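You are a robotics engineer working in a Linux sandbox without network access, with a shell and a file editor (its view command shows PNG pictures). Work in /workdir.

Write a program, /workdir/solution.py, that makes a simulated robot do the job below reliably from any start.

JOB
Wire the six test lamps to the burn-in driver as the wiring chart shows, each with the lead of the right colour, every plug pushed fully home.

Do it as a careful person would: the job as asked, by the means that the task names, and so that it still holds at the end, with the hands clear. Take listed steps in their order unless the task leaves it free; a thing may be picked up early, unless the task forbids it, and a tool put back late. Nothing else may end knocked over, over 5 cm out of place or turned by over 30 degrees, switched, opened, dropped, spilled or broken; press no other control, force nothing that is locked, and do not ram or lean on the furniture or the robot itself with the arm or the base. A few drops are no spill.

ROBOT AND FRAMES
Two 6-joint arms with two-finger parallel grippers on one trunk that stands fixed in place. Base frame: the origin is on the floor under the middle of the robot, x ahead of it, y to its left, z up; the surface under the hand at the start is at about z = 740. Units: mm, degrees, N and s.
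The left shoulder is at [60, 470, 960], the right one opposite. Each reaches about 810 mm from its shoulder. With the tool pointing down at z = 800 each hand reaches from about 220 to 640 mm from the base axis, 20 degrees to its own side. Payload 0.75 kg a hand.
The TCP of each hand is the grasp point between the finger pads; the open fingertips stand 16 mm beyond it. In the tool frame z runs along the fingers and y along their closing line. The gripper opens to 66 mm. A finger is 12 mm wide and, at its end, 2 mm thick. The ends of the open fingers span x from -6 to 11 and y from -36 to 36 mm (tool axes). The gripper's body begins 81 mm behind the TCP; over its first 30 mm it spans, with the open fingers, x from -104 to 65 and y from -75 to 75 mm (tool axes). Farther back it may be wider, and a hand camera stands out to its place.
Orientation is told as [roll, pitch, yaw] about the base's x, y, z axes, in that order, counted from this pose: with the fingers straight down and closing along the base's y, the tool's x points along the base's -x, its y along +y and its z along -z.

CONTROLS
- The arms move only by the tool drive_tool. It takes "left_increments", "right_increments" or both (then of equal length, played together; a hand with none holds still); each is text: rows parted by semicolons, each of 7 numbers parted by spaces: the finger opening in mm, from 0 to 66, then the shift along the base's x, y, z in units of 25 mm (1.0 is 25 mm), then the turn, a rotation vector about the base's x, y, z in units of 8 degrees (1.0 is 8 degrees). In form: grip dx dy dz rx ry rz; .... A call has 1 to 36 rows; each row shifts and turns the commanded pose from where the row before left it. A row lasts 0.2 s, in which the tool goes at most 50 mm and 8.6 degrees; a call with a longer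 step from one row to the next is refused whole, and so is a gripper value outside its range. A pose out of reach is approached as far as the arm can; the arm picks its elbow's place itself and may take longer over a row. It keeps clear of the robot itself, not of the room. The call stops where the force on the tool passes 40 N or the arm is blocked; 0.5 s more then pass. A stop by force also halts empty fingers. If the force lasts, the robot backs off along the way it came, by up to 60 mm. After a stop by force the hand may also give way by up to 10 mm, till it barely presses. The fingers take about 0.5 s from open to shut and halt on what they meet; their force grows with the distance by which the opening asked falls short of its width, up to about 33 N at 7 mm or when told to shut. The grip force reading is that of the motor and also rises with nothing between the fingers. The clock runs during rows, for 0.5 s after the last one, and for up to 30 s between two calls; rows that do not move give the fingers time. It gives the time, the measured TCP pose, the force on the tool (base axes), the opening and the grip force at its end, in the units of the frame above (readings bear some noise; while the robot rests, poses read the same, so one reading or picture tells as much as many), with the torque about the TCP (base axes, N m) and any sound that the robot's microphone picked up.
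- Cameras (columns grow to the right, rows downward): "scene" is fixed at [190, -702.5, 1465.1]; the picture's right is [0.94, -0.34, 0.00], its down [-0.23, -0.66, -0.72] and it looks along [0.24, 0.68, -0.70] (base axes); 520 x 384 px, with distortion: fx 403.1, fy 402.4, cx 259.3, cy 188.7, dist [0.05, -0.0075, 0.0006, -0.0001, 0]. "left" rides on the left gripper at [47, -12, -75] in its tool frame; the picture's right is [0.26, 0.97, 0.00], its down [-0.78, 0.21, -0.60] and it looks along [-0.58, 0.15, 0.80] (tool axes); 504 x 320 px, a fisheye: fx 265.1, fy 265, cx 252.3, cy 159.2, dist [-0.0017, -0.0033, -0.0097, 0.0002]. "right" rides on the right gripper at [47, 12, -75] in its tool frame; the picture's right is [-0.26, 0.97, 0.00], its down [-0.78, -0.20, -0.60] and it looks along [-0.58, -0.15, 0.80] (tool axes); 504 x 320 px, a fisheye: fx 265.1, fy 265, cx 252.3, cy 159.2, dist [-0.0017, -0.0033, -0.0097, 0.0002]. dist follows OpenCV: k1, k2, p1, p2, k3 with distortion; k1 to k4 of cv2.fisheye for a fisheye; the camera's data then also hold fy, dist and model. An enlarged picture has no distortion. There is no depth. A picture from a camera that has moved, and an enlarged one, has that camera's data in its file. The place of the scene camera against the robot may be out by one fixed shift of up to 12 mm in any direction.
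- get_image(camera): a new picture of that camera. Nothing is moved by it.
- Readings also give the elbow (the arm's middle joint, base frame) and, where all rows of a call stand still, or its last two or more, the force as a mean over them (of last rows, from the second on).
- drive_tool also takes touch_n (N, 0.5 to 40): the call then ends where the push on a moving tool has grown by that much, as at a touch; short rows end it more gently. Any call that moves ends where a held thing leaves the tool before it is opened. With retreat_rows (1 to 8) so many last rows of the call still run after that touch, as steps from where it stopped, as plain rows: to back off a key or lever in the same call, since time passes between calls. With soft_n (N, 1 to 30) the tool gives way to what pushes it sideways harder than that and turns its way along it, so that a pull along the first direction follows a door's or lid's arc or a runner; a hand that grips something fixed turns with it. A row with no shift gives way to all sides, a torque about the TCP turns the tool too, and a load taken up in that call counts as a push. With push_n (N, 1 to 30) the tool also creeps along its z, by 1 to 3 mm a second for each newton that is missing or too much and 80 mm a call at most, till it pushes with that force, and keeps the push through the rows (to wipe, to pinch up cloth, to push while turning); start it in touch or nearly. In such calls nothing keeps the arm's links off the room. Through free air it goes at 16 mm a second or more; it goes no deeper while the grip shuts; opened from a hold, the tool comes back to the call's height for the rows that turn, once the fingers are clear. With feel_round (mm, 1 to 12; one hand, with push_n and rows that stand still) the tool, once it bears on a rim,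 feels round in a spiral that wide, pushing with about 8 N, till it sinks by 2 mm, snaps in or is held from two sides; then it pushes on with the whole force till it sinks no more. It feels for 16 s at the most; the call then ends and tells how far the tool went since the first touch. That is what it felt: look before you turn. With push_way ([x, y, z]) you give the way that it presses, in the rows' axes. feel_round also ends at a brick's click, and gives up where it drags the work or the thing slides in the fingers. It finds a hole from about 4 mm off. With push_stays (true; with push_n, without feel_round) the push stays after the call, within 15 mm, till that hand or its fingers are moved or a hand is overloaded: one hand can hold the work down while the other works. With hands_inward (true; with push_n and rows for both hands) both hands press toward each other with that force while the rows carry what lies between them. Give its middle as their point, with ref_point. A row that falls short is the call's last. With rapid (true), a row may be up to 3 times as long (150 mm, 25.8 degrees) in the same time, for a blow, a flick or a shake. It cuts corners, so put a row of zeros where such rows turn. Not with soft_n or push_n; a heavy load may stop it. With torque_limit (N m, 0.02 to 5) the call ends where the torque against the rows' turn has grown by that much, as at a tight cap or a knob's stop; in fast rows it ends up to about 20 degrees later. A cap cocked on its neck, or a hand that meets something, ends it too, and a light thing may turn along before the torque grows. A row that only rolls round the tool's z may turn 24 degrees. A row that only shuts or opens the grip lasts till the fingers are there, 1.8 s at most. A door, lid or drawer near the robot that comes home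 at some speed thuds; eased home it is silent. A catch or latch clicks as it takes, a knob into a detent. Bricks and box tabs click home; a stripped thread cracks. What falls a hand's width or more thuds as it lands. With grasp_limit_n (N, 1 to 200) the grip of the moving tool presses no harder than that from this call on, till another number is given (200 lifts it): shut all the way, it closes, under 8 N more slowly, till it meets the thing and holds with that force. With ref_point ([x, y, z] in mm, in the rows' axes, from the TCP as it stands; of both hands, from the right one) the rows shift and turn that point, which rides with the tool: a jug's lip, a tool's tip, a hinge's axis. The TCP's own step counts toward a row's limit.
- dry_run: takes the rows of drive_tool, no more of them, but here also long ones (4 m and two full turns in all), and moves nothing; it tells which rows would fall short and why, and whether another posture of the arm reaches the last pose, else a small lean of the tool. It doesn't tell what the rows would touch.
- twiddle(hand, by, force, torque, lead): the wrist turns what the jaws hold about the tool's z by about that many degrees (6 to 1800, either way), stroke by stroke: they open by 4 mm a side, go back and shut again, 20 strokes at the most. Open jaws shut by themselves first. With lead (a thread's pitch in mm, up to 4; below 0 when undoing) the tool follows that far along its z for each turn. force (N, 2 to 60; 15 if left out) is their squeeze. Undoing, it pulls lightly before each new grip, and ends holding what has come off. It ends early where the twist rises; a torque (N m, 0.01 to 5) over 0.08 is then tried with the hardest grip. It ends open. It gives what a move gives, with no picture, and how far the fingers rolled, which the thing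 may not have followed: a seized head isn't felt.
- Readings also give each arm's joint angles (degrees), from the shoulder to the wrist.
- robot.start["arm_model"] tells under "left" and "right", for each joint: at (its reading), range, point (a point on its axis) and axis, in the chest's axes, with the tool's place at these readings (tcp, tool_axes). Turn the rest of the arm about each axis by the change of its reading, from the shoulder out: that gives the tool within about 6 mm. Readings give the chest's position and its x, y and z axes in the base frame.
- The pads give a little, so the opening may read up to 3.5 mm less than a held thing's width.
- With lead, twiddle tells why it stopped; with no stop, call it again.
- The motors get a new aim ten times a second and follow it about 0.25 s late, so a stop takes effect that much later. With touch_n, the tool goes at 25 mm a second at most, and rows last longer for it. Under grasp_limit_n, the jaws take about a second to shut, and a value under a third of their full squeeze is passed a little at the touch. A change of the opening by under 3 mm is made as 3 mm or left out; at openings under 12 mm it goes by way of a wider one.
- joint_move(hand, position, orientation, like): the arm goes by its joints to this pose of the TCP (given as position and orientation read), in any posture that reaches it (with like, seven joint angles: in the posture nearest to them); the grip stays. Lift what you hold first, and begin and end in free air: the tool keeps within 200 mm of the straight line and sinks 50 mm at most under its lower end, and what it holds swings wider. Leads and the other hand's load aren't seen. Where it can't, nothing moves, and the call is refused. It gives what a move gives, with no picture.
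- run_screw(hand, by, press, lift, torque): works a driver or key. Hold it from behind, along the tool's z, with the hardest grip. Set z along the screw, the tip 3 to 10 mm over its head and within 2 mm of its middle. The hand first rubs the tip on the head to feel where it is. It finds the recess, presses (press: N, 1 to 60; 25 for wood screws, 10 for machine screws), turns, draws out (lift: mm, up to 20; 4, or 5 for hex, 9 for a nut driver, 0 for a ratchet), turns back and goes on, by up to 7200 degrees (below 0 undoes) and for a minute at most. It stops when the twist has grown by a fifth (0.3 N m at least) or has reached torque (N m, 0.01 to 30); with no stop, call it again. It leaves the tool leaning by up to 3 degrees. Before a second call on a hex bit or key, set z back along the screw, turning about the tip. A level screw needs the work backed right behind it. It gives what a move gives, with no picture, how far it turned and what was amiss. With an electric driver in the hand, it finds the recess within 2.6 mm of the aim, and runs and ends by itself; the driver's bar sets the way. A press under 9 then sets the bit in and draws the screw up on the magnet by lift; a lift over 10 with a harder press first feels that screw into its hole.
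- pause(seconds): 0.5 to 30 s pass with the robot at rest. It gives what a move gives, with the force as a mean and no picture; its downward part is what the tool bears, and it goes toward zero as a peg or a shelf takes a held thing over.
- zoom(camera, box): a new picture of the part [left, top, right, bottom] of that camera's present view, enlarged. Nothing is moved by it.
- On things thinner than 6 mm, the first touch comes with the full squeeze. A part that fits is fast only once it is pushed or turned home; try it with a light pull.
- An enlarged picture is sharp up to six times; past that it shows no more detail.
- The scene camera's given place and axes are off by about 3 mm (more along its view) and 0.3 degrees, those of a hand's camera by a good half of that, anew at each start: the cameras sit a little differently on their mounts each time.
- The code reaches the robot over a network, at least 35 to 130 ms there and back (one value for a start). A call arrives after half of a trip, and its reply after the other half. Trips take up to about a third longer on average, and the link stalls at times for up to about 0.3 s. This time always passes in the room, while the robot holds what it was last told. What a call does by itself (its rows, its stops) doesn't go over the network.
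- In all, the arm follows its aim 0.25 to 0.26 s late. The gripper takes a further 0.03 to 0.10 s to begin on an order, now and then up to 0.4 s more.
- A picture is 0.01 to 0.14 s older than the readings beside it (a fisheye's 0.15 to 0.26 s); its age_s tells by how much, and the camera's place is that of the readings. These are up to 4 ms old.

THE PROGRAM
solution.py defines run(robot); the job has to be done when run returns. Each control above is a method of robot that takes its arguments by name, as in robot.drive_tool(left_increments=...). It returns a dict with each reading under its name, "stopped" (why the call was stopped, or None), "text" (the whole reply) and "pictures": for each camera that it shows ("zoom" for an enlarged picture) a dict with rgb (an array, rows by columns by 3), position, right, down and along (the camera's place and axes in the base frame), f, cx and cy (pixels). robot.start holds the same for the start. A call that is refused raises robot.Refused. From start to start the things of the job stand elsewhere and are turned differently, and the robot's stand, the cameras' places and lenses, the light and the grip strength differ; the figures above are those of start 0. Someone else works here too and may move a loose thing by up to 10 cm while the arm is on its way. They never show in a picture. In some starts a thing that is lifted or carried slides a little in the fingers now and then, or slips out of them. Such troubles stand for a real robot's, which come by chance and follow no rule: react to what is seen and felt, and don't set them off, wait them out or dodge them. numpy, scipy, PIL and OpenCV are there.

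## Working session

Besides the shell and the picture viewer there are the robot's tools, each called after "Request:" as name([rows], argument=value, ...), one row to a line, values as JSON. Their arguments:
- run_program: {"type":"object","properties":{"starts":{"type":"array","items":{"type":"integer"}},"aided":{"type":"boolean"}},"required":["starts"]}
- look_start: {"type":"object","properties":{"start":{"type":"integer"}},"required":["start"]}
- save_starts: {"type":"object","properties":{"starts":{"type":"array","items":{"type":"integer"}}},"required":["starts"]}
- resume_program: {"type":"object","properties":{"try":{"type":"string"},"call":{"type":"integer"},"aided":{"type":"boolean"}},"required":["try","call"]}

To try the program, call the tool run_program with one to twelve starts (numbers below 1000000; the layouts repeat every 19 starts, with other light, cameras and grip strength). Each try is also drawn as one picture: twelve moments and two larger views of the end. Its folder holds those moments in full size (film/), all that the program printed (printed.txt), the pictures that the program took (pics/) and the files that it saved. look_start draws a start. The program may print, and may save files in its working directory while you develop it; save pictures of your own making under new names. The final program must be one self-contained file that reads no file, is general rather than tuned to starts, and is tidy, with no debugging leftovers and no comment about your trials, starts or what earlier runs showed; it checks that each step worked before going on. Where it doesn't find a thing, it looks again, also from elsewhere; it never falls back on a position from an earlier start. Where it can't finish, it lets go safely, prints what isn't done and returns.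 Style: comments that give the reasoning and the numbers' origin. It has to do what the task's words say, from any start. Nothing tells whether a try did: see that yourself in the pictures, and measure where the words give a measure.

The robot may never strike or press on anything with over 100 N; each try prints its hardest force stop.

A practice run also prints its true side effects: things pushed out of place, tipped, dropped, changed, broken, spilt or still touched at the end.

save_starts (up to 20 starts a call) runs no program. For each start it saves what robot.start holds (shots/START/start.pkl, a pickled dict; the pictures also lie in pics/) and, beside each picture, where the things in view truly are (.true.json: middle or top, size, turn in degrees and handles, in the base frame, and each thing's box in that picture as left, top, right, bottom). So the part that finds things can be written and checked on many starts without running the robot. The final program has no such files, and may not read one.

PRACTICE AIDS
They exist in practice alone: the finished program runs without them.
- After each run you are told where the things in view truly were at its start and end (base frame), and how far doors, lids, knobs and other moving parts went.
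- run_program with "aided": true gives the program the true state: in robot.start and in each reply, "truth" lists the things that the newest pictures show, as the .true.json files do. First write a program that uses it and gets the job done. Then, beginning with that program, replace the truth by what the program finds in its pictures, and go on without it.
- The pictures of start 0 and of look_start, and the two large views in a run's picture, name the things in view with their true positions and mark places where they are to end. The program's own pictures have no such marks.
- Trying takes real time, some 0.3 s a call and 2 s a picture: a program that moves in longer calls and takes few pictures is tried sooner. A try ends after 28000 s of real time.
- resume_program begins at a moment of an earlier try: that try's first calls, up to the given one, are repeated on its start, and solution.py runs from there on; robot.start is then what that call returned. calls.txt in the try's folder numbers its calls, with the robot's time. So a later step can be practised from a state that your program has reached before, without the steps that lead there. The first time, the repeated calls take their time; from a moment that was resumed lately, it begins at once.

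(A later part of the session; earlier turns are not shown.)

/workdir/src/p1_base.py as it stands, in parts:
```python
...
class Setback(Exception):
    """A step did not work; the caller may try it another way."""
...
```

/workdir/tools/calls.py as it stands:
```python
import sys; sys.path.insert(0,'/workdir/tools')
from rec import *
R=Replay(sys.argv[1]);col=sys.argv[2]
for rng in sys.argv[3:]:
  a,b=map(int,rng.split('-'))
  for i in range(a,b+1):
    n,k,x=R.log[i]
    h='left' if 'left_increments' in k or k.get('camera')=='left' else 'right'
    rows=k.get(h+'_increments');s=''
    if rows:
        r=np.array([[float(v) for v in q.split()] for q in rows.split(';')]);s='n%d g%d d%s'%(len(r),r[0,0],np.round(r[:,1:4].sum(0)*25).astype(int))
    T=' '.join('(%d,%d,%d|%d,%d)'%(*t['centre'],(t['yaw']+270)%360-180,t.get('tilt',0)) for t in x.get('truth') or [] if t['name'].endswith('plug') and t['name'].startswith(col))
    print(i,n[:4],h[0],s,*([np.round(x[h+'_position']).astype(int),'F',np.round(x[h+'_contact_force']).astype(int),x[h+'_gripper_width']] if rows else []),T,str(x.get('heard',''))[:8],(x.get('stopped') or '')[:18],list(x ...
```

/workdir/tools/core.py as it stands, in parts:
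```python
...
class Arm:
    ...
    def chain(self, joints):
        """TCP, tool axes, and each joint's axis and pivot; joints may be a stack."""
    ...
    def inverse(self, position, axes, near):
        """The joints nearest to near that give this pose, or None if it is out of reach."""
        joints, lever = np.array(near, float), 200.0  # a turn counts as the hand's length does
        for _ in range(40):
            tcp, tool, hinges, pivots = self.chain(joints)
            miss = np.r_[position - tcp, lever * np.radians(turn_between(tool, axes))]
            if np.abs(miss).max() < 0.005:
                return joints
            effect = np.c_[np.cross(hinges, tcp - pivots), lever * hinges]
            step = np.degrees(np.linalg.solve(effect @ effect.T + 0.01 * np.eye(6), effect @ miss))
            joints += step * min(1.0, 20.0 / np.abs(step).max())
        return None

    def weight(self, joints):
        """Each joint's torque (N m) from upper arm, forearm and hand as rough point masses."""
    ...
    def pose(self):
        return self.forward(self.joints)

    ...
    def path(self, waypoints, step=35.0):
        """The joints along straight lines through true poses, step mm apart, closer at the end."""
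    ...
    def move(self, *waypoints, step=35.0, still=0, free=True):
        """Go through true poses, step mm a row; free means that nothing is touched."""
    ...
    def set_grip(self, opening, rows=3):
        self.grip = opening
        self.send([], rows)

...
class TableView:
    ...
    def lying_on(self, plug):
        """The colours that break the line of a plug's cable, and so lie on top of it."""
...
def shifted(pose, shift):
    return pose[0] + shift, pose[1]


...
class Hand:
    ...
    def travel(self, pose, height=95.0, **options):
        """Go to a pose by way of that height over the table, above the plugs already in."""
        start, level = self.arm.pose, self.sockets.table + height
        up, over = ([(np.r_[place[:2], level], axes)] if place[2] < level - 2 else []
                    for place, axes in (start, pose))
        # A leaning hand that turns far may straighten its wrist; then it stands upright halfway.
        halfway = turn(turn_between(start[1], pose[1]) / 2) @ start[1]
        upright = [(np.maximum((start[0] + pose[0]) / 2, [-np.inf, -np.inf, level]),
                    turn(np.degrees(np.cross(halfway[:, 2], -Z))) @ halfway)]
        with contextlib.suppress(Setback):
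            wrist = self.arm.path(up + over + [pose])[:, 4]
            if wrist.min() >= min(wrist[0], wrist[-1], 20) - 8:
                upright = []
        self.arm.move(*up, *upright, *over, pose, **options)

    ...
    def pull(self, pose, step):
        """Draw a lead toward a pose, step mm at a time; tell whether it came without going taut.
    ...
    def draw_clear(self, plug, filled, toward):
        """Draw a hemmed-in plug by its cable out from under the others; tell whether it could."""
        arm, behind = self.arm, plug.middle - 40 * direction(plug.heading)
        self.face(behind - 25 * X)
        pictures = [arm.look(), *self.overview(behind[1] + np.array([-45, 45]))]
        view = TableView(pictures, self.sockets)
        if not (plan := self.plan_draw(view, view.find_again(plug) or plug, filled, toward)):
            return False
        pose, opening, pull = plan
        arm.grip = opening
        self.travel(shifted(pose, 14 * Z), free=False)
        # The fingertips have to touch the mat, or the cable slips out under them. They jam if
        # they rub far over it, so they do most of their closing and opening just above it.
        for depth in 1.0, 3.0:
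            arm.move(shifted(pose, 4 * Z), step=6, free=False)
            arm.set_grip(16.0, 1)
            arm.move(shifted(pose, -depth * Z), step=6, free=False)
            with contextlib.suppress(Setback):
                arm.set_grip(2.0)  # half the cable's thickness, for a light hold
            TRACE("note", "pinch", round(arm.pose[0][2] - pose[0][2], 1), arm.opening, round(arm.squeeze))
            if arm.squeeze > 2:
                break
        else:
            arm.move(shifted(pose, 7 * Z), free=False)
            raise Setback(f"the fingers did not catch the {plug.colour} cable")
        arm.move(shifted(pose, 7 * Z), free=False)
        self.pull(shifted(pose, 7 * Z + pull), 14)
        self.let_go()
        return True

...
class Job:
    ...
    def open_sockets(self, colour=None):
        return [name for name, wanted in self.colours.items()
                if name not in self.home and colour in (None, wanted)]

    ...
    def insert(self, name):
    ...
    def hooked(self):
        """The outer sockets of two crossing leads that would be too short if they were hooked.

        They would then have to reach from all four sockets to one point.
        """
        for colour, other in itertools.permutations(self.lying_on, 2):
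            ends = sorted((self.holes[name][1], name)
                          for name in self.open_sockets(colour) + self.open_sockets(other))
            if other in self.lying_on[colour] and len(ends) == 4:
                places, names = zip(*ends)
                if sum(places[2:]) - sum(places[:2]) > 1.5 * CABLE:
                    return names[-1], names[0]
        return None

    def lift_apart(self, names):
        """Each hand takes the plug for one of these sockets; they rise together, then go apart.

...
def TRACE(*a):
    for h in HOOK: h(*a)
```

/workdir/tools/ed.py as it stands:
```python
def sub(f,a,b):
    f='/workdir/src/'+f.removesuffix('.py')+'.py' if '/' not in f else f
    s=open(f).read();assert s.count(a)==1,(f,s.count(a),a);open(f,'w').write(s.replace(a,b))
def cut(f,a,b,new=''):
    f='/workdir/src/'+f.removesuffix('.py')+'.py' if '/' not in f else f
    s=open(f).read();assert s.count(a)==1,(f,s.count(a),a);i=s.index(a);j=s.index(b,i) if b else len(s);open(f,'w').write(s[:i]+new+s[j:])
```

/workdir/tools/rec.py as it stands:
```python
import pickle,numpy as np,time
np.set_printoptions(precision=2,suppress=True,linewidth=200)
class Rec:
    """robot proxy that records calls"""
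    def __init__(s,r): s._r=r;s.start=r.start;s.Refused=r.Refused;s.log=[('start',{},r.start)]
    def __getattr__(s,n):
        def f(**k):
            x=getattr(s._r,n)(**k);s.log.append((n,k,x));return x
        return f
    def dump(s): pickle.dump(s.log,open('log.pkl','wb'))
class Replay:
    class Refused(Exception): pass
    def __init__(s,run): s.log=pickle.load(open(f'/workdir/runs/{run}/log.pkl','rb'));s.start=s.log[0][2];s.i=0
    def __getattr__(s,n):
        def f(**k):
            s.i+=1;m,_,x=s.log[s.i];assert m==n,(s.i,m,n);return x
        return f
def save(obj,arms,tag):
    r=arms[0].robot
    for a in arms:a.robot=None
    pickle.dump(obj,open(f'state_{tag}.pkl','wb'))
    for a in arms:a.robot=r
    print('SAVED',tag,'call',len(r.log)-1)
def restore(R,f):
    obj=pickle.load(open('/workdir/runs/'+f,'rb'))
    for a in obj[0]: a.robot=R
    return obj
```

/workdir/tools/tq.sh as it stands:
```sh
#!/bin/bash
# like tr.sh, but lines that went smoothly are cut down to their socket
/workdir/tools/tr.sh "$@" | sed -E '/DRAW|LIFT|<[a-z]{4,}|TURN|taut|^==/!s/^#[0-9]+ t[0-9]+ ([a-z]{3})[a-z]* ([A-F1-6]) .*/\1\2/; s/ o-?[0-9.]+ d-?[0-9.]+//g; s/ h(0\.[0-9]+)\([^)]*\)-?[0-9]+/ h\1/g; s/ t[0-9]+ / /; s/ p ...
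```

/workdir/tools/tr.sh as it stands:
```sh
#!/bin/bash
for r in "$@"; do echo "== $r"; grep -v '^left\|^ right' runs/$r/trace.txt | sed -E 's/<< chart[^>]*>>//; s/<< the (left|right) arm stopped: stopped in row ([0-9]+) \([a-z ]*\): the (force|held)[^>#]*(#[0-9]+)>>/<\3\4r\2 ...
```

Request:
run_program(starts=[5700,5701,5703,5704,5705,5706,5709,5713,5715,5716,5717,5718], aided=true)

```text
start 5700: the program ran to its end; ended at 939 s after 702 calls; force stops 0; side effects: none; picture: runs/036_start5700/film.png
truly, at the start (base frame, mm): red lead middle [332.0, 166.0, 745.0]; red plug middle [446.0, 146.0, 747.0], turned -117.0 degrees; red plug middle [445.0, 91.0, 747.0], turned -116.0 degrees; yellow lead middle [291.0, 231.0, 744.0]; yellow plug middle [430.0, 257.0, 747.0], turned -90.0 degrees; yellow plug middle [395.0, 195.0, 747.0], turned -84.0 degrees; blue lead middle [348.0, 21.0, 743.0]; blue plug middle [473.0, 45.0, 747.0], turned -93.0 degrees; blue plug middle [470.0, -15.0, 747.0], turned -93.0 degrees; white lead middle [271.0, -367.0, 743.0]; white plug middle [387.0, -314.0, 747.0], turned -79.0 degrees; white plug middle [398.0, -374.0, 747.0], turned -79.0 degrees; green lead middle [358.0, -130.0, 743.0]; green plug middle [483.0, -103.0, 747.0], turned -91.0 degrees; green plug middle [480.0, -163.0, 747.0], turned -92.0 degrees; black lead middle [276.0, -220.0, 760.0]
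truly, at the end (base frame, mm): red lead middle [421.0, 93.0, 762.0]; red plug middle [517.0, 220.0, 785.0], turned -89.0 degrees; red plug middle [516.0, 50.0, 784.0], turned -91.0 degrees; yellow lead middle [412.0, 77.0, 770.0]; yellow plug middle [517.0, 140.0, 785.0], turned -90.0 degrees; yellow plug middle [517.0, 10.0, 785.0], turned -91.0 degrees; blue lead middle [432.0, 134.0, 768.0]; blue plug middle [517.0, 300.0, 785.0], turned -89.0 degrees; blue plug middle [517.0, -30.0, 785.0], turned -90.0 degrees; white lead middle [411.0, -194.0, 764.0]; white plug middle [517.0, -70.0, 785.0], turned -90.0 degrees; white plug middle [517.0, -320.0, 785.0], turned -90.0 degrees; green lead middle [420.0, -253.0, 764.0]; green plug middle [516.0, -111.0, 785.0], turned -88.0 degrees; green plug middle [516.0, -400.0, 785.0], turned -91.0 degrees; black lead middle [408.0, -187.0, 763.0]
#401 the right arm stopped: stopped in row 2 (right hand): the held thing left the tool; the commanded pose is now 
#703 All twelve plugs are home.
#703 t 939.0 real 1413 heard [] snaps 12

start 5701: the program ran to its end; ended at 913 s after 710 calls; force stops 0; side effects: none; picture: runs/036_start5701/film.png
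truly, at the start (base frame, mm): red lead middle [294.0, 73.0, 743.0]; red plug middle [402.0, 140.0, 747.0], turned -72.0 degrees; red plug middle [421.0, 83.0, 747.0], turned -72.0 degrees; yellow lead middle [302.0, 297.0, 743.0]; yellow plug middle [420.0, 249.0, 747.0], turned -126.0 degrees; yellow plug middle [385.0, 200.0, 747.0], turned -126.0 degrees; blue lead middle [368.0, 59.0, 747.0]; blue plug middle [493.0, 43.0, 747.0], turned -112.0 degrees; blue plug middle [471.0, -13.0, 747.0], turned -112.0 degrees; white lead middle [361.0, -363.0, 743.0]; white plug middle [480.0, -318.0, 747.0], turned -83.0 degrees; white plug middle [488.0, -378.0, 747.0], turned -83.0 degrees; green lead middle [332.0, -132.0, 743.0]; green plug middle [456.0, -103.0, 747.0], turned -90.0 degrees; green plug middle [455.0, -163.0, 747.0], turned -90.0 degrees; black lead middle [327.0, -273.0, 743.0]
truly, at the end (base frame, mm): red lead middle [402.0, 135.0, 758.0]; red plug middle [517.0, 220.0, 785.0], turned -90.0 degrees; red plug middle [516.0, 50.0, 785.0], turned -91.0 degrees; yellow lead middle [398.0, 72.0, 763.0]; yellow plug middle [517.0, 140.0, 785.0], turned -90.0 degrees; yellow plug middle [517.0, 10.0, 785.0], turned -90.0 degrees; blue lead middle [430.0, 135.0, 768.0]; blue plug middle [517.0, 300.0, 785.0], turned -90.0 degrees; white lead middle [411.0, -195.0, 765.0]; white plug middle [517.0, -320.0, 785.0], turned -90.0 degrees; green lead middle [420.0, -255.0, 765.0]; green plug middle [517.0, -110.0, 785.0], turned -89.0 degrees; green plug middle [517.0, -400.0, 785.0], turned -90.0 degrees; black lead middle [397.0, -191.0, 759.0]; black plug middle [517.0, -150.0, 785.0], turned -90.0 degrees; black plug middle [517.0, -240.0, 785.0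], turned -90.0 degrees
#280 the plug has slid too far in the fingers
#711 All twelve plugs are home.
#711 t 913.0 real 1481 heard [] snaps 12

start 5703: the program ran to its end; ended at 891 s after 668 calls; force stops 0; side effects: none; picture: runs/036_start5703/film.png
truly, at the start (base frame, mm): red lead middle [359.0, 145.0, 743.0]; red plug middle [482.0, 176.0, 747.0], turned -89.0 degrees; red plug middle [483.0, 116.0, 747.0], turned -90.0 degrees; yellow lead middle [284.0, 314.0, 743.0]; yellow plug middle [409.0, 296.0, 747.0], turned -111.0 degrees; yellow plug middle [387.0, 240.0, 747.0], turned -112.0 degrees; blue lead middle [324.0, 29.0, 744.0]; blue plug middle [451.0, 48.0, 747.0], turned -96.0 degrees; blue plug middle [443.0, -12.0, 747.0], turned -97.0 degrees; white lead middle [338.0, -368.0, 743.0]; white plug middle [457.0, -348.0, 747.0], turned -94.0 degrees; white plug middle [465.0, -409.0, 747.0], turned -101.0 degrees; green lead middle [302.0, -39.0, 744.0]; green plug middle [423.0, -50.0, 747.0], turned -109.0 degrees; green plug middle [413.0, -110.0, 747.0], turned -111.0 degrees; black lead middle [328.0, -228.0, 745.0]
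truly, at the end (base frame, mm): red lead middle [402.0, 134.0, 758.0]; red plug middle [517.0, 220.0, 785.0], turned -90.0 degrees; red plug middle [517.0, 50.0, 785.0], turned -90.0 degrees; yellow lead middle [398.0, 72.0, 763.0]; yellow plug middle [517.0, 140.0, 785.0], turned -90.0 degrees; yellow plug middle [516.0, 10.0, 784.0], turned -91.0 degrees; blue lead middle [431.0, 135.0, 767.0]; blue plug middle [517.0, 300.0, 785.0], turned -90.0 degrees; blue plug middle [516.0, -30.0, 785.0], turned -92.0 degrees; white lead middle [411.0, -194.0, 765.0]; white plug middle [517.0, -70.0, 785.0], turned -90.0 degrees; white plug middle [517.0, -320.0, 785.0], turned -90.0 degrees; green lead middle [421.0, -255.0, 764.0]; green plug middle [517.0, -110.0, 785.0], turned -89.0 degrees; green plug middle [517.0, -400.0, 785.0], turned -91.0 degrees; black lead middle [406.0, -186.0, 763.0]
#669 All twelve plugs are home.
#669 t 891.3 real 1423 heard [] snaps 12

start 5704: the program ran to its end; ended at 937 s after 711 calls; force stops 0; side effects: none; picture: runs/036_start5704/film.png
truly, at the start (base frame, mm): red lead middle [318.0, 196.0, 745.0]; red plug middle [434.0, 167.0, 747.0], turned -125.0 degrees; red plug middle [418.0, 107.0, 747.0], turned -124.0 degrees; yellow lead middle [324.0, 213.0, 744.0]; yellow plug middle [434.0, 279.0, 747.0], turned -75.0 degrees; yellow plug middle [444.0, 232.0, 747.0], turned -62.0 degrees; blue lead middle [274.0, -38.0, 743.0]; blue plug middle [390.0, 20.0, 747.0], turned -73.0 degrees; blue plug middle [395.0, -23.0, 747.0], turned -70.0 degrees; white lead middle [332.0, -401.0, 745.0]; white plug middle [434.0, -325.0, 747.0], turned 134.0 degrees; white plug middle [438.0, -373.0, 748.0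], turned 89.0 degrees; green lead middle [349.0, -112.0, 743.0]; green plug middle [470.0, -75.0, 747.0], turned -82.0 degrees; green plug middle [474.0, -135.0, 747.0], turned -90.0 degrees; black lead middle [297.0, -259.0, 743.0]
truly, at the end (base frame, mm): red lead middle [421.0, 92.0, 762.0]; red plug middle [517.0, 220.0, 785.0], turned -89.0 degrees; red plug middle [517.0, 50.0, 785.0], turned -90.0 degrees; yellow lead middle [413.0, 77.0, 770.0]; yellow plug middle [517.0, 140.0, 785.0], turned -90.0 degrees; yellow plug middle [517.0, 10.0, 785.0], turned -90.0 degrees; blue lead middle [433.0, 135.0, 768.0]; blue plug middle [516.0, 300.0, 784.0], turned -89.0 degrees; white lead middle [434.0, -194.0, 773.0]; white plug middle [517.0, -320.0, 785.0], turned 90.0 degrees; green lead middle [419.0, -258.0, 760.0]; green plug middle [516.0, -111.0, 785.0], turned -86.0 degrees; green plug middle [516.0, -399.0, 785.0], turned -93.0 degrees; black lead middle [406.0, -196.0, 759.0]; black plug middle [517.0, -240.0, 785.0], turned -90.0 degrees; red filter middle [410.0, 661.0, 746.0], turned -90.0 degrees
#712 All twelve plugs are home.
#712 t 937.1 real 1469 heard [] snaps 12

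start 5705: the program ran to its end; ended at 1024 s after 767 calls; force stops 0; side effects: none; picture: runs/036_start5705/film.png
truly, at the start (base frame, mm): red lead middle [279.0, 146.0, 744.0]; red plug middle [401.0, 121.0, 747.0], turned -113.0 degrees; red plug middle [384.0, 75.0, 747.0], turned -112.0 degrees; yellow lead middle [324.0, 199.0, 744.0]; yellow plug middle [442.0, 247.0, 747.0], turned -81.0 degrees; yellow plug middle [449.0, 189.0, 747.0], turned -84.0 degrees; blue lead middle [308.0, -42.0, 744.0]; blue plug middle [421.0, 16.0, 747.0], turned -71.0 degrees; blue plug middle [434.0, -36.0, 747.0], turned -77.0 degrees; white lead middle [310.0, -356.0, 743.0]; white plug middle [437.0, -356.0, 747.0], turned -104.0 degrees; white plug middle [423.0, -414.0, 747.0], turned -104.0 degrees; green lead middle [293.0, -118.0, 744.0]; green plug middle [415.0, -106.0, 747.0], turned -98.0 degrees; green plug middle [416.0, -162.0, 747.0], turned -101.0 degrees; black lead middle [323.0, -250.0, 743.0]
truly, at the end (base frame, mm): red lead middle [425.0, 87.0, 765.0]; red plug middle [517.0, 220.0, 785.0], turned -90.0 degrees; red plug middle [517.0, 50.0, 785.0], turned -90.0 degrees; yellow lead middle [416.0, 73.0, 771.0]; yellow plug middle [517.0, 140.0, 785.0], turned -90.0 degrees; yellow plug middle [516.0, 10.0, 785.0], turned -90.0 degrees; blue lead middle [434.0, 134.0, 761.0]; blue plug middle [517.0, 300.0, 785.0], turned -89.0 degrees; blue plug middle [517.0, -30.0, 785.0], turned -92.0 degrees; white lead middle [411.0, -195.0, 765.0]; white plug middle [517.0, -70.0, 785.0], turned -89.0 degrees; white plug middle [517.0, -320.0, 785.0], turned -90.0 degrees; green lead middle [439.0, -252.0, 775.0]; green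 plug middle [516.0, -111.0, 785.0], turned -88.0 degrees; green plug middle [517.0, -400.0, 785.0], turned -89.0 degrees; black lead middle [397.0, -200.0, 760.0]
#768 All twelve plugs are home.
#768 t 1024.3 real 1676 heard [] snaps 12

start 5706: the program ran to its end; ended at 1119 s after 852 calls; force stops 0; side effects: none; picture: runs/036_start5706/film.png
truly, at the start (base frame, mm): red lead middle [327.0, 85.0, 745.0]; red plug middle [413.0, 176.0, 747.0], turned -58.0 degrees; red plug middle [449.0, 125.0, 747.0], turned -57.0 degrees; yellow lead middle [355.0, 255.0, 743.0]; yellow plug middle [478.0, 284.0, 747.0], turned -91.0 degrees; yellow plug middle [478.0, 224.0, 747.0], turned -91.0 degrees; blue lead middle [342.0, 100.0, 744.0]; blue plug middle [465.0, 55.0, 747.0], turned -124.0 degrees; blue plug middle [422.0, 6.0, 747.0], turned -122.0 degrees; white lead middle [356.0, -393.0, 743.0]; white plug middle [476.0, -353.0, 747.0], turned -85.0 degrees; white plug middle [481.0, -413.0, 747.0], turned -85.0 degrees; green lead middle [296.0, -81.0, 743.0]; green plug middle [423.0, -71.0, 747.0], turned -99.0 degrees; green plug middle [413.0, -131.0, 747.0], turned -99.0 degrees; black lead middle [361.0, -191.0, 743.0]
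truly, at the end (base frame, mm): red lead middle [401.0, 134.0, 758.0]; red plug middle [516.0, 220.0, 784.0], turned -89.0 degrees; red plug middle [516.0, 50.0, 784.0], turned -92.0 degrees; yellow lead middle [398.0, 73.0, 764.0]; yellow plug middle [517.0, 140.0, 785.0], turned -90.0 degrees; blue lead middle [433.0, 137.0, 769.0]; blue plug middle [517.0, 300.0, 785.0], turned -90.0 degrees; white lead middle [411.0, -196.0, 766.0]; white plug middle [517.0, -70.0, 785.0], turned -89.0 degrees; white plug middle [517.0, -320.0, 785.0], turned -90.0 degrees; green lead middle [420.0, -253.0, 766.0]; green plug middle [517.0, -110.0, 785.0], turned -89.0 degrees; green plug middle [517.0, -400.0, 785.0], turned -90.0 degrees; black lead middle [401.0, -222.0, 760.0]; black plug middle [516.0, -151.0, 785.0], turned -88.0 degrees; black plug middle [517.0, -240.0, 785.0], turned -90.0 degrees
#342 the plug does not lie in the fingers as it should
#362 the right arm stopped: stopped in row 2 (right hand): the held thing left the tool; the commanded pose is now 
#379 the right arm stopped: stopped in row 2 (right hand): the held thing left the tool; the commanded pose is now 
#632 the fingers do not get down beside the blue plug
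#853 All twelve plugs are home.
#853 t 1119.2 real 1663 heard ['pop'] snaps 13

start 5709: the program ran to its end; ended at 890 s after 692 calls; force stops 0; side effects: none; picture: runs/036_start5709/film.png
truly, at the start (base frame, mm): red lead middle [300.0, 114.0, 743.0]; red plug middle [434.0, 137.0, 747.0], turned -89.0 degrees; red plug middle [411.0, 68.0, 747.0], turned -94.0 degrees; yellow lead middle [359.0, 340.0, 743.0]; yellow plug middle [484.0, 316.0, 747.0], turned -115.0 degrees; yellow plug middle [459.0, 261.0, 747.0], turned -115.0 degrees; blue lead middle [315.0, 34.0, 743.0]; blue plug middle [441.0, 33.0, 747.0], turned -101.0 degrees; blue plug middle [430.0, -24.0, 747.0], turned -107.0 degrees; white lead middle [323.0, -406.0, 743.0]; white plug middle [441.0, -359.0, 747.0], turned -82.0 degrees; white plug middle [449.0, -418.0, 747.0], turned -82.0 degrees; green lead middle [364.0, -132.0, 743.0]; green plug middle [486.0, -97.0, 747.0], turned -87.0 degrees; green plug middle [488.0, -155.0, 747.0], turned -91.0 degrees; black lead middle [350.0, -169.0, 745.0]
truly, at the end (base frame, mm): red lead middle [401.0, 136.0, 759.0]; red plug middle [516.0, 220.0, 785.0], turned -90.0 degrees; red plug middle [516.0, 50.0, 785.0], turned -91.0 degrees; yellow lead middle [398.0, 72.0, 763.0]; yellow plug middle [517.0, 140.0, 785.0], turned -90.0 degrees; yellow plug middle [516.0, 10.0, 784.0], turned -91.0 degrees; blue lead middle [433.0, 135.0, 765.0]; blue plug middle [516.0, 300.0, 785.0], turned -91.0 degrees; blue plug middle [516.0, -30.0, 785.0], turned -91.0 degrees; white lead middle [410.0, -195.0, 766.0]; white plug middle [516.0, -70.0, 784.0], turned -89.0 degrees; white plug middle [517.0, -320.0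, 784.0], turned -90.0 degrees; green lead middle [420.0, -254.0, 765.0]; green plug middle [517.0, -110.0, 785.0], turned -89.0 degrees; green plug middle [517.0, -400.0, 785.0], turned -91.0 degrees; black lead middle [396.0, -197.0, 761.0]
#413 the right arm stopped: stopped in row 2 (right hand): the held thing left the tool; the commanded pose is now 
#693 All twelve plugs are home.
#693 t 889.8 real 1338 heard [] snaps 12

start 5713: the program ran to its end; ended at 894 s after 686 calls; force stops 1, the hardest at 40 N; side effects: none; picture: runs/036_start5713/film.png
truly, at the start (base frame, mm): red lead middle [309.0, 159.0, 743.0]; red plug middle [441.0, 148.0, 747.0], turned -109.0 degrees; red plug middle [412.0, 92.0, 747.0], turned -101.0 degrees; yellow lead middle [276.0, 191.0, 744.0]; yellow plug middle [384.0, 257.0, 747.0], turned -72.0 degrees; yellow plug middle [403.0, 200.0, 747.0], turned -71.0 degrees; blue lead middle [346.0, 5.0, 743.0]; blue plug middle [467.0, 45.0, 747.0], turned -85.0 degrees; blue plug middle [472.0, -14.0, 747.0], turned -85.0 degrees; white lead middle [280.0, -415.0, 743.0]; white plug middle [358.0, -315.0, 747.0], turned -51.0 degrees; white plug middle [395.0, -362.0, 747.0], turned -52.0 degrees; green lead middle [346.0, -125.0, 743.0]; green plug middle [465.0, -80.0, 747.0], turned -83.0 degrees; green plug middle [472.0, -140.0, 747.0], turned -83.0 degrees; black lead middle [331.0, -308.0, 743.0]
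truly, at the end (base frame, mm): red lead middle [401.0, 132.0, 759.0]; red plug middle [516.0, 220.0, 784.0], turned -90.0 degrees; red plug middle [516.0, 50.0, 784.0], turned -90.0 degrees; yellow lead middle [397.0, 73.0, 764.0]; yellow plug middle [517.0, 140.0, 785.0], turned -90.0 degrees; yellow plug middle [517.0, 10.0, 785.0], turned -90.0 degrees; blue lead middle [433.0, 135.0, 765.0]; blue plug middle [517.0, 300.0, 785.0], turned -90.0 degrees; blue plug middle [517.0, -30.0, 785.0], turned -91.0 degrees; white lead middle [411.0, -194.0, 765.0]; white plug middle [516.0, -70.0, 784.0], turned -88.0 degrees; white plug middle [517.0, -320.0, 785.0], turned -91.0 degrees; green lead middle [437.0, -252.0, 775.0]; green plug middle [517.0, -110.0, 785.0], turned -89.0 degrees; green plug middle [517.0, -400.0, 785.0], turned -91.0 degrees; black lead middle [397.0, -191.0, 761.0]
#480 the left arm stopped: stopped in row 2 (left hand): the held thing left the tool; the commanded pose is now th
#687 All twelve plugs are home.
#687 t 893.9 real 1400 heard [] snaps 12

start 5715: the program ran to its end; ended at 819 s after 617 calls; force stops 0; side effects: none; picture: runs/036_start5715/film.png
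truly, at the start (base frame, mm): red lead middle [343.0, 130.0, 743.0]; red plug middle [464.0, 170.0, 747.0], turned -85.0 degrees; red plug middle [468.0, 110.0, 747.0], turned -85.0 degrees; yellow lead middle [266.0, 262.0, 743.0]; yellow plug middle [392.0, 250.0, 747.0], turned -109.0 degrees; yellow plug middle [372.0, 193.0, 747.0], turned -109.0 degrees; blue lead middle [293.0, 14.0, 758.0]; blue plug middle [410.0, 40.0, 747.0], turned -74.0 degrees; blue plug middle [417.0, -2.0, 747.0], turned -86.0 degrees; white lead middle [336.0, -322.0, 743.0]; white plug middle [459.0, -290.0, 747.0], turned -89.0 degrees; white plug middle [460.0, -350.0, 747.0], turned -89.0 degrees; green lead middle [356.0, -40.0, 743.0]; green plug middle [480.0, -14.0, 747.0], turned -91.0 degrees; green plug middle [478.0, -74.0, 747.0], turned -92.0 degrees; black lead middle [346.0, -132.0, 743.0]
truly, at the end (base frame, mm): red lead middle [402.0, 132.0, 759.0]; red plug middle [517.0, 220.0, 785.0], turned -89.0 degrees; yellow lead middle [397.0, 74.0, 765.0]; yellow plug middle [517.0, 140.0, 785.0], turned -90.0 degrees; blue lead middle [435.0, 135.0, 772.0]; blue plug middle [517.0, 300.0, 785.0], turned 91.0 degrees; white lead middle [411.0, -195.0, 766.0]; white plug middle [517.0, -320.0, 785.0], turned -89.0 degrees; green lead middle [419.0, -256.0, 766.0]; green plug middle [516.0, -400.0, 785.0], turned -91.0 degrees; black lead middle [397.0, -198.0, 760.0]; black plug middle [517.0, -240.0, 785.0], turned -90.0 degrees; red filter middle [410.0, 661.0, 746.0], turned -90.0 degrees; spot reflector middle [505.0, 661.0, 757.0], turned -90.0 degrees; blue filter middle [410.0, 743.0, 746.0], turned -90.0 degrees; spot reflector middle [505.0, 743.0,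 757.0], turned -90.0 degrees
#618 All twelve plugs are home.
#618 t 819.1 real 1242 heard [] snaps 12

start 5716: the program ran to its end; ended at 1027 s after 755 calls; force stops 0; side effects: none; picture: runs/036_start5716/film.png
truly, at the start (base frame, mm): red lead middle [293.0, 131.0, 743.0]; red plug middle [416.0, 165.0, 747.0], turned -88.0 degrees; red plug middle [418.0, 105.0, 747.0], turned -88.0 degrees; yellow lead middle [266.0, 308.0, 743.0]; yellow plug middle [386.0, 267.0, 747.0], turned -122.0 degrees; yellow plug middle [354.0, 216.0, 747.0], turned -122.0 degrees; blue lead middle [356.0, 3.0, 743.0]; blue plug middle [482.0, 25.0, 747.0], turned -94.0 degrees; blue plug middle [478.0, -35.0, 747.0], turned -94.0 degrees; white lead middle [337.0, -350.0, 743.0]; white plug middle [463.0, -335.0, 747.0], turned -97.0 degrees; white plug middle [456.0, -394.0, 747.0], turned -97.0 degrees; green lead middle [358.0, -145.0, 744.0]; green plug middle [472.0, -102.0, 747.0], turned -83.0 degrees; green plug middle [487.0, -144.0, 747.0], turned -83.0 degrees; black lead middle [350.0, -177.0, 745.0]
truly, at the end (base frame, mm): red lead middle [401.0, 131.0, 761.0]; red plug middle [517.0, 220.0, 785.0], turned -89.0 degrees; red plug middle [517.0, 50.0, 785.0], turned -90.0 degrees; yellow lead middle [397.0, 73.0, 764.0]; yellow plug middle [517.0, 140.0, 785.0], turned -89.0 degrees; yellow plug middle [517.0, 10.0, 785.0], turned -91.0 degrees; blue lead middle [433.0, 135.0, 764.0]; blue plug middle [517.0, 300.0, 785.0], turned -89.0 degrees; blue plug middle [517.0, -30.0, 785.0], turned -90.0 degrees; white lead middle [410.0, -201.0, 789.0]; white plug middle [517.0, -70.0, 785.0], turned -90.0 degrees; white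 plug middle [517.0, -320.0, 785.0], turned -90.0 degrees; green lead middle [423.0, -252.0, 763.0]; green plug middle [517.0, -400.0, 785.0], turned -90.0 degrees; black lead middle [405.0, -206.0, 772.0]; black plug middle [517.0, -150.0, 785.0], turned -90.0 degrees
#756 All twelve plugs are home.
#756 t 1027.1 real 1513 heard [] snaps 12

start 5717: the program ran to its end; ended at 1044 s after 797 calls; force stops 0; side effects: none; picture: runs/036_start5717/film.png
truly, at the start (base frame, mm): red lead middle [286.0, 128.0, 743.0]; red plug middle [413.0, 133.0, 747.0], turned -101.0 degrees; red plug middle [401.0, 74.0, 747.0], turned -101.0 degrees; yellow lead middle [321.0, 246.0, 743.0]; yellow plug middle [445.0, 274.0, 747.0], turned -91.0 degrees; yellow plug middle [444.0, 213.0, 747.0], turned -91.0 degrees; blue lead middle [292.0, -44.0, 744.0]; blue plug middle [400.0, 23.0, 747.0], turned -74.0 degrees; blue plug middle [419.0, -33.0, 747.0], turned -75.0 degrees; white lead middle [316.0, -368.0, 743.0]; white plug middle [443.0, -355.0, 747.0], turned -98.0 degrees; white plug middle [434.0, -414.0, 747.0], turned -98.0 degrees; green lead middle [294.0, -77.0, 744.0]; green plug middle [420.0, -79.0, 747.0], turned -106.0 degrees; green plug middle [407.0, -137.0, 747.0], turned -100.0 degrees; black lead middle [361.0, -189.0, 743.0]
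truly, at the end (base frame, mm): red lead middle [401.0, 131.0, 761.0]; red plug middle [517.0, 220.0, 785.0], turned -90.0 degrees; yellow lead middle [397.0, 73.0, 764.0]; yellow plug middle [517.0, 140.0, 785.0], turned -90.0 degrees; blue lead middle [436.0, 132.0, 764.0]; blue plug middle [517.0, 300.0, 785.0], turned -89.0 degrees; blue plug middle [516.0, -29.0, 785.0], turned 88.0 degrees; white lead middle [410.0, -195.0, 766.0]; white plug middle [516.0, -70.0, 784.0], turned -87.0 degrees; white plug middle [517.0, -320.0, 784.0], turned -90.0 degrees; green lead middle [419.0, -250.0, 763.0]; green plug middle [517.0, -400.0, 785.0], turned -90.0 degrees; black lead middle [402.0, -222.0, 760.0]; red filter middle [410.0, 661.0, 746.0], turned -90.0 degrees; spot reflector middle [505.0, 661.0, 757.0], turned -90.0 degrees; blue filter middle [410.0, 743.0, 746.0], turned -90.0 degrees
#798 All twelve plugs are home.
#798 t 1043.8 real 1707 heard [] snaps 12

start 5718: the program ran to its end; ended at 933 s after 713 calls; force stops 0; side effects: none; picture: runs/036_start5718/film.png
truly, at the start (base frame, mm): red lead middle [314.0, 170.0, 743.0]; red plug middle [440.0, 181.0, 747.0], turned -99.0 degrees; red plug middle [431.0, 121.0, 747.0], turned -99.0 degrees; yellow lead middle [308.0, 255.0, 743.0]; yellow plug middle [430.0, 290.0, 747.0], turned -87.0 degrees; yellow plug middle [432.0, 230.0, 747.0], turned -87.0 degrees; blue lead middle [364.0, 91.0, 743.0]; blue plug middle [494.0, 92.0, 747.0], turned -108.0 degrees; blue plug middle [475.0, 35.0, 747.0], turned -108.0 degrees; white lead middle [327.0, -371.0, 743.0]; white plug middle [437.0, -308.0, 747.0], turned -74.0 degrees; white plug middle [454.0, -366.0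, 747.0], turned -74.0 degrees; green lead middle [311.0, -153.0, 744.0]; green plug middle [431.0, -106.0, 747.0], turned -81.0 degrees; green plug middle [435.0, -165.0, 747.0], turned -86.0 degrees; black lead middle [324.0, -228.0, 744.0]
truly, at the end (base frame, mm): red lead middle [401.0, 132.0, 760.0]; red plug middle [517.0, 220.0, 785.0], turned -90.0 degrees; yellow lead middle [397.0, 73.0, 765.0]; yellow plug middle [517.0, 140.0, 785.0], turned -90.0 degrees; blue lead middle [431.0, 134.0, 770.0]; blue plug middle [517.0, 300.0, 785.0], turned -90.0 degrees; white lead middle [412.0, -203.0, 763.0]; white plug middle [517.0, -320.0, 785.0], turned -90.0 degrees; green lead middle [420.0, -252.0, 767.0]; green plug middle [516.0, -399.0, 785.0], turned -93.0 degrees; black lead middle [398.0, -205.0, 761.0]; black plug middle [517.0, -240.0, 785.0], turned -90.0 degrees; red filter middle [410.0, 661.0, 746.0], turned -90.0 degrees; spot reflector middle [505.0, 661.0, 757.0], turned -90.0 degrees; blue filter middle [410.0, 743.0, 746.0], turned -90.0 degrees; spot reflector middle [505.0, 743.0, 757.0], turned -90.0 degrees
#458 the white plug is no longer where it was seen
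#657 the left arm stopped: stopped in row 2 (left hand): the held thing left the tool; the commanded pose is now th
#714 All twelve plugs are home.
#714 t 933.0 real 1401 heard [] snaps 12
```

```bash
cd /workdir && tools/tq.sh 036_start5706 036_start5718 036_start5701 | sed -E 's/ DRAW n[0-9]+ c[0-9.]+ \([^)]*\)/ DRAW/; s/ cr0\.[0-9]+//; s/ c[0-9.]+ cl/ cl/; s/TURN (l|r)[a-z]+ [0-9]+ \(([0-9]+)\.[0-9],(-?[0-9]+)[^)]*\)/T(\2,\3)/g' | cut -c1-150 | tr '\n' '|' | sed 's/==/\n==/g'; echo; grep -h 'held thing' runs/03[46]_start*/trace.txt | sed -E 's/ c[0-9.]+ p.*DRAW/ /; s/<< the (l|r).*row ([0-9]+).*(#[0-9]+)>>/\1 row\2 \3/' | cut -c1-140; python3 tools/calls.py 036_start5700 black 392-402 | cut -c1-150
```

```text
== 036_start5706|#88 T(420,409) T(420,348) |#128 T(416,-527) T(416,-467) red (413,172,32) (448,123,34) <blu yel (411,400,30) (421,349,26) blu (421,2,-30) (463,51,-34) <red gre (424,-77,-10) (414|#188 green F r (415,-137,-10) cl167 DRAW (-42,15) p1.5 3.4 6 |#212 black D r (483,-200,4) cl0 h0.70 taut [1.9 0.4] F7:7.2 F17:3.5 F21:-2.8! F20:-1.5 ID:-0.5 |bla6 #273 green 5 r (424,-77,-10) cl0 h0.69 taut [-0.   1.9] taut [ 0.6 -2.6] taut [-1.8 -1.8] F7:8.3 F17:8.0 F21:2.4 F20:-1.6! F26:-1.9 I5:0.9 [gre51|#308 green F r (419,-183,-28) cl168 DRAW (-46,38) p1.4 3.7 6 |#330 green F r (367,-186,-66) cl130 h0.28 <plug does not lie in the fin#342> IF:-13.5 |#347 green F r (367,-183,-62) cl33 DRAW (-45,-0) p1.6 2.4 30 <held#362r2> |#364 green F r (365,-186,-62) cl59 DRAW (-22,39) p1.4 2.2 32 <held#379r2> |#381 F-14:2.3 F-20:32.3 LIFT [ 401. -408.] -30 h0.61 F7:6.5 F17:1.7 F20:-1.8! F26:-2.1 I5:0.7 [gre517] |greF red1 redB #550 blue 3 l (425,2,-48) cl0 h0.62 taut [ 0.6 -1.6] taut [-1.   2.5] F7:6.3 F17:0.7S F20:0.6! F26:-1.3 I3:0.6 [blu516] |#585 blue A l (511,28,-24) cl322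 cr9.8 DRAW (-57,-48) p0.1 2.7 4 TIGHT 51 |#605 blue A l (509,28,-22) cl159 cr11.0 DRAW (-57,-48) p0.1 3.2 6 TIGHT 63 |#623 blue A l (509,28,-20) cl194 cr11.2 <fingers do not get down besi#632> |#634 blue A l (508,30,-24) cl56 cr15.4 DRAW (-60,-103) p-0.5 2.4 32 |bluA yel2 yelC whi4 whiE 
== 036_start5718|#88 T(423,426) T(424,366) |#134 T(410,-513) T(410,-454) red (447,187,-8) (438,128,-8) yel (420,423,28) (425,366,24) blu (500,99,-16) (483,41,-16) gre (425,-165,4) (421,-107,8) <|bla6 blaD gre5 greF blu3 bluA whi4 #441 white E r (398,-349,-60) cl0 <white plug is no longer wher#458> |#457 white E r (398,-350,-62) cl126 DRAW (-80,-67) p3.4 3.3 8 TIGHT 93 |#475 white E r (397,-349,-60) cl97 DRAW (-70,-25) p-0.3 2.3 29 TIGHT 51 |whiE redB red1 yel2 #621 yellow C l (416,321,66) cl31 DRAW (-30,-52) p1.2 4.0 0 p1.1 4.3 9 <held#657r2> |yelC 
== 036_start5701|#90 T(428,410) T(428,350) |#136 T(412,-540) T(414,-480) red (409,138,18) (429,81,18) <blu <bla yel (428,409,18) (428,350,18) blu (500,38,-22) (478,-17,-22) gre (459,-117,-2) (45|#196 red(375,292,832) red(350,276,834) red(378,443,835) red(359,448,835) LIFT [408. 109.] -30 h0.87 F7:5.5 F17:-1.0! F20:-0.6 IB:0.4 [red517] LIFT [ 4|blu3 bluA red1 yel2 yelC gre5 greF #521 black 6 r (454,-248,-10) cl90 DRAW (-10,59) p1.8 2.1 31 |bla6 blaD whi4 whiE |
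#387 t521 black D r (397,-281,-86)  n66 c1.6 (392.4,-172.7) (-126.9,46.2) pinch 0.0 2.2 29 r row2 #406 
#447 t593 red B l (404,154,-46)  n66 c0.6 (378.3,181.4) (-13.0,73.9) pinch -0.8 2.0 28 l row2 #468 
#470 t621 red B l (405,158,-44)  n66 c0.6 (378.9,185.2) (-13.0,73.9) pinch -1.1 2.2 28 l row2 #489 
#503 t666 red 1 l (428,113,2)  n51 c0.7 (382.8,112.0) (-37.5,-65.0) pinch 1.4 2.2 30 l row1 #522 
#386 t511 black D r (397,-283,-84)  n66 c1.6 (340.3,-147.9) (-52.5,90.9) pinch -0.2 3.5 5 r row2 #401 
#347 t441 green F r (367,-183,-62)  n66 c1.3 (345.7,-143.4) (-45.0,-0.0) pinch 1.6 2.4 30 r row2 #362 
#364 t463 green F r (365,-186,-62)  n66 c1.3 (348.0,-153.0) (-22.5,39.0) pinch 1.4 2.2 32 r row2 #379 
#394 t502 green F r (436,-220,-30)  n66 c1.4 (404.9,-199.6) (-34.5,28.9) pinch 0.0 3.6 5 r row2 #413 
#451 t590 yellow C l (409,319,70)  n66 c1.0 (397.6,285.1) (-10.4,-59.1) pinch 0.3 3.7 4 l row2 #480 
#621 t815 yellow C l (416,321,66)  n66 c1.0 (401.4,287.8) (-30.0,-52.0) pinch 1.2 4.0 0 pinch 1.1 4.3 9 l row2 #657 
392 get_ r  (517,-150,785|-180,91) (393,-287,747|93,90)   ['right']
393 driv r n5 g66 d[ 2 93 -6] [ 317 -202  925] F [-13 -11  -3] 65.9 (517,-150,785|-180,91) (393,-287,747|93,90)   
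394 get_ r  (517,-150,785|-180,91) (393,-287,747|93,90)   ['right']
395 driv r n9 g16 d[  21   46 -157] [ 338 -154  771] F [4 4 5] 16.0 (517,-150,785|-180,91) (393,-287,747|93,90)   
396 driv r n3 g16 d[ 5  4 -7] [ 338 -154  760] F [-8 -7  6] 16.0 (517,-150,785|-180,91) (393,-287,747|93,90)   
397 driv r n1 g16 d[0 0 0] [ 338 -154  759] F [-7 -6  6] 16.0 (517,-150,785|-180,91) (393,-287,747|93,90)   
398 driv r n2 g16 d[ 0  0 -5] [ 338 -154  756] F [-11 -11   7] 16.0 (517,-150,785|-180,91) (393,-287,747|93,90)   
399 driv r n3 g2 d[0 0 0] [ 339 -153  756] F [-2 -2  0] 3.5 (517,-150,785|-180,91) (393,-287,747|92,90)  stopped in row 3 ( 
400 driv r n2 g2 d[ 5  2 16] [ 340 -154  758] F [-1 -2  2] 3.5 (517,-150,785|-180,91) (393,-287,747|91,90)  stopped in row 2 ( 
401 driv r n1 g2 d[5 4 9] [ 340 -154  758] F [-2 -3  0] 1.9 (517,-150,785|-180,91) (393,-287,747|91,90)  stopped in row 1 ( 
402 driv r n2 g22 d[0 0 0] [ 340 -154  758] F [-1 -2 -1] 22.1 (517,-150,785|-180,91) (393,-287,747|91,90)   
```

```bash
cd /workdir && python3 - <<'E'
import sys; sys.path.insert(0,'tools')
from ed import *
J='p7_job';H='p6_hand'
cut(J,'        for colour, other in itertools.permutations(self.lying_on, 2):','        return None\n\n    def lift_apart',
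'''        for colour, other in itertools.permutations(self.lying_on, 2):
            leads = self.open_sockets(colour), self.open_sockets(other)
            ends = sorted((self.holes[name][1], name) for name in itertools.chain(*leads))
            # Shade can pass for a black cable, so only neighbours are believed to cross.
            near = any(np.linalg.norm(self.loose[a].middle - self.loose[b].middle) < CABLE / 2
                       for a, b in itertools.product(*leads))
            if other in self.lying_on[colour] and near and len(ends) == 4:
                places, names = zip(*ends)
                if sum(places[2:]) - sum(places[:2]) > 1.5 * CABLE:
                    return names[-1], names[0]
''')
cut(H,'            with contextlib.suppress(Setback):\n                arm.set_grip(2.0)','        self.pull(shifted(pose, 7 * Z + pull), 14)',
'''            with contextlib.suppress(Setback):  # a cable that shifts in the grip ends a call
                arm.set_grip(2.0)  # half the cable's thickness, for a light hold
            with contextlib.suppress(Setback):
                arm.move(shifted(pose, 7 * Z), free=False)
            TRACE("note", "pinch", round(arm.pose[0][2] - pose[0][2], 1), arm.opening, round(arm.squeeze))
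            if arm.squeeze > 2:
                break
        else:
            raise Setback(f"the fingers did not catch the {plug.colour} cable")
''')
E
python3 - <<'E'
import sys,glob,re; sys.path.insert(0,'/workdir/tools')
from rec import *
# squeeze right after the lift that follows a pinch, and one call later
for d in ['036_start5706','036_start5718','036_start5700','034_start1905','036_start5713','036_start5709','034_start1916']:
    R=Replay(d);L=R.log;o=[]
    def g(i):
        a=L[i][1];k=next((k for k in a if k.endswith('increments')),None)
        return (k.split('_')[0],float(a[k].split()[0])) if k else (None,None)
    for i in range(1,len(L)-3):
        h,v=g(i)
        if v==2.0 and g(i-1)[1]==16.0:
            o.append(' '.join('%.1f/%d%s'%(L[j][2][h+'_gripper_width'],L[j][2][h+'_grip_force'],'S'*bool(L[j][2]['stopped'])) for j in (i,i+1,i+2)))
    print(d,' | '.join(o))
E
```

```text
036_start5706 3.4/5S 3.4/6 3.4/5 | 3.7/5 3.6/4 3.6/4 | 2.4/30 2.0/29S 2.0/30 | 2.2/31 2.0/31S 2.0/31 | 2.7/3 2.6/3 2.6/3 | 3.2/5S 3.4/6 3.4/7 | 2.4/32 2.4/32 2.4/32
036_start5718 3.3/7 3.3/7 3.3/7 | 2.3/29 2.3/29 2.3/28 | 4.0/0S 1.7/31 15.8/0 | 4.3/9 3.3/5 2.0/30
036_start5700 3.5/5S 3.5/5S 1.9/33S | 2.6/33 2.6/32 2.6/32
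034_start1905 2.0/28S 3.6/3 2.0/28S | 2.2/28 2.0/28S 2.0/28
036_start5713 3.4/6 3.4/6 3.4/6 | 3.7/4S 3.4/4S 2.0/32
036_start5709 2.3/29 2.1/29 2.1/28 | 3.4/6 2.1/29 2.1/29 | 3.6/4S 2.1/28S 3.6/4 | 2.3/29 2.3/28 2.3/29
034_start1916 3.4/5S 3.4/5 3.4/5 | 2.2/29S 3.6/5 1.9/31S | 3.6/6 3.4/5 3.4/5 | 3.6/6 3.4/5 3.4/5
```

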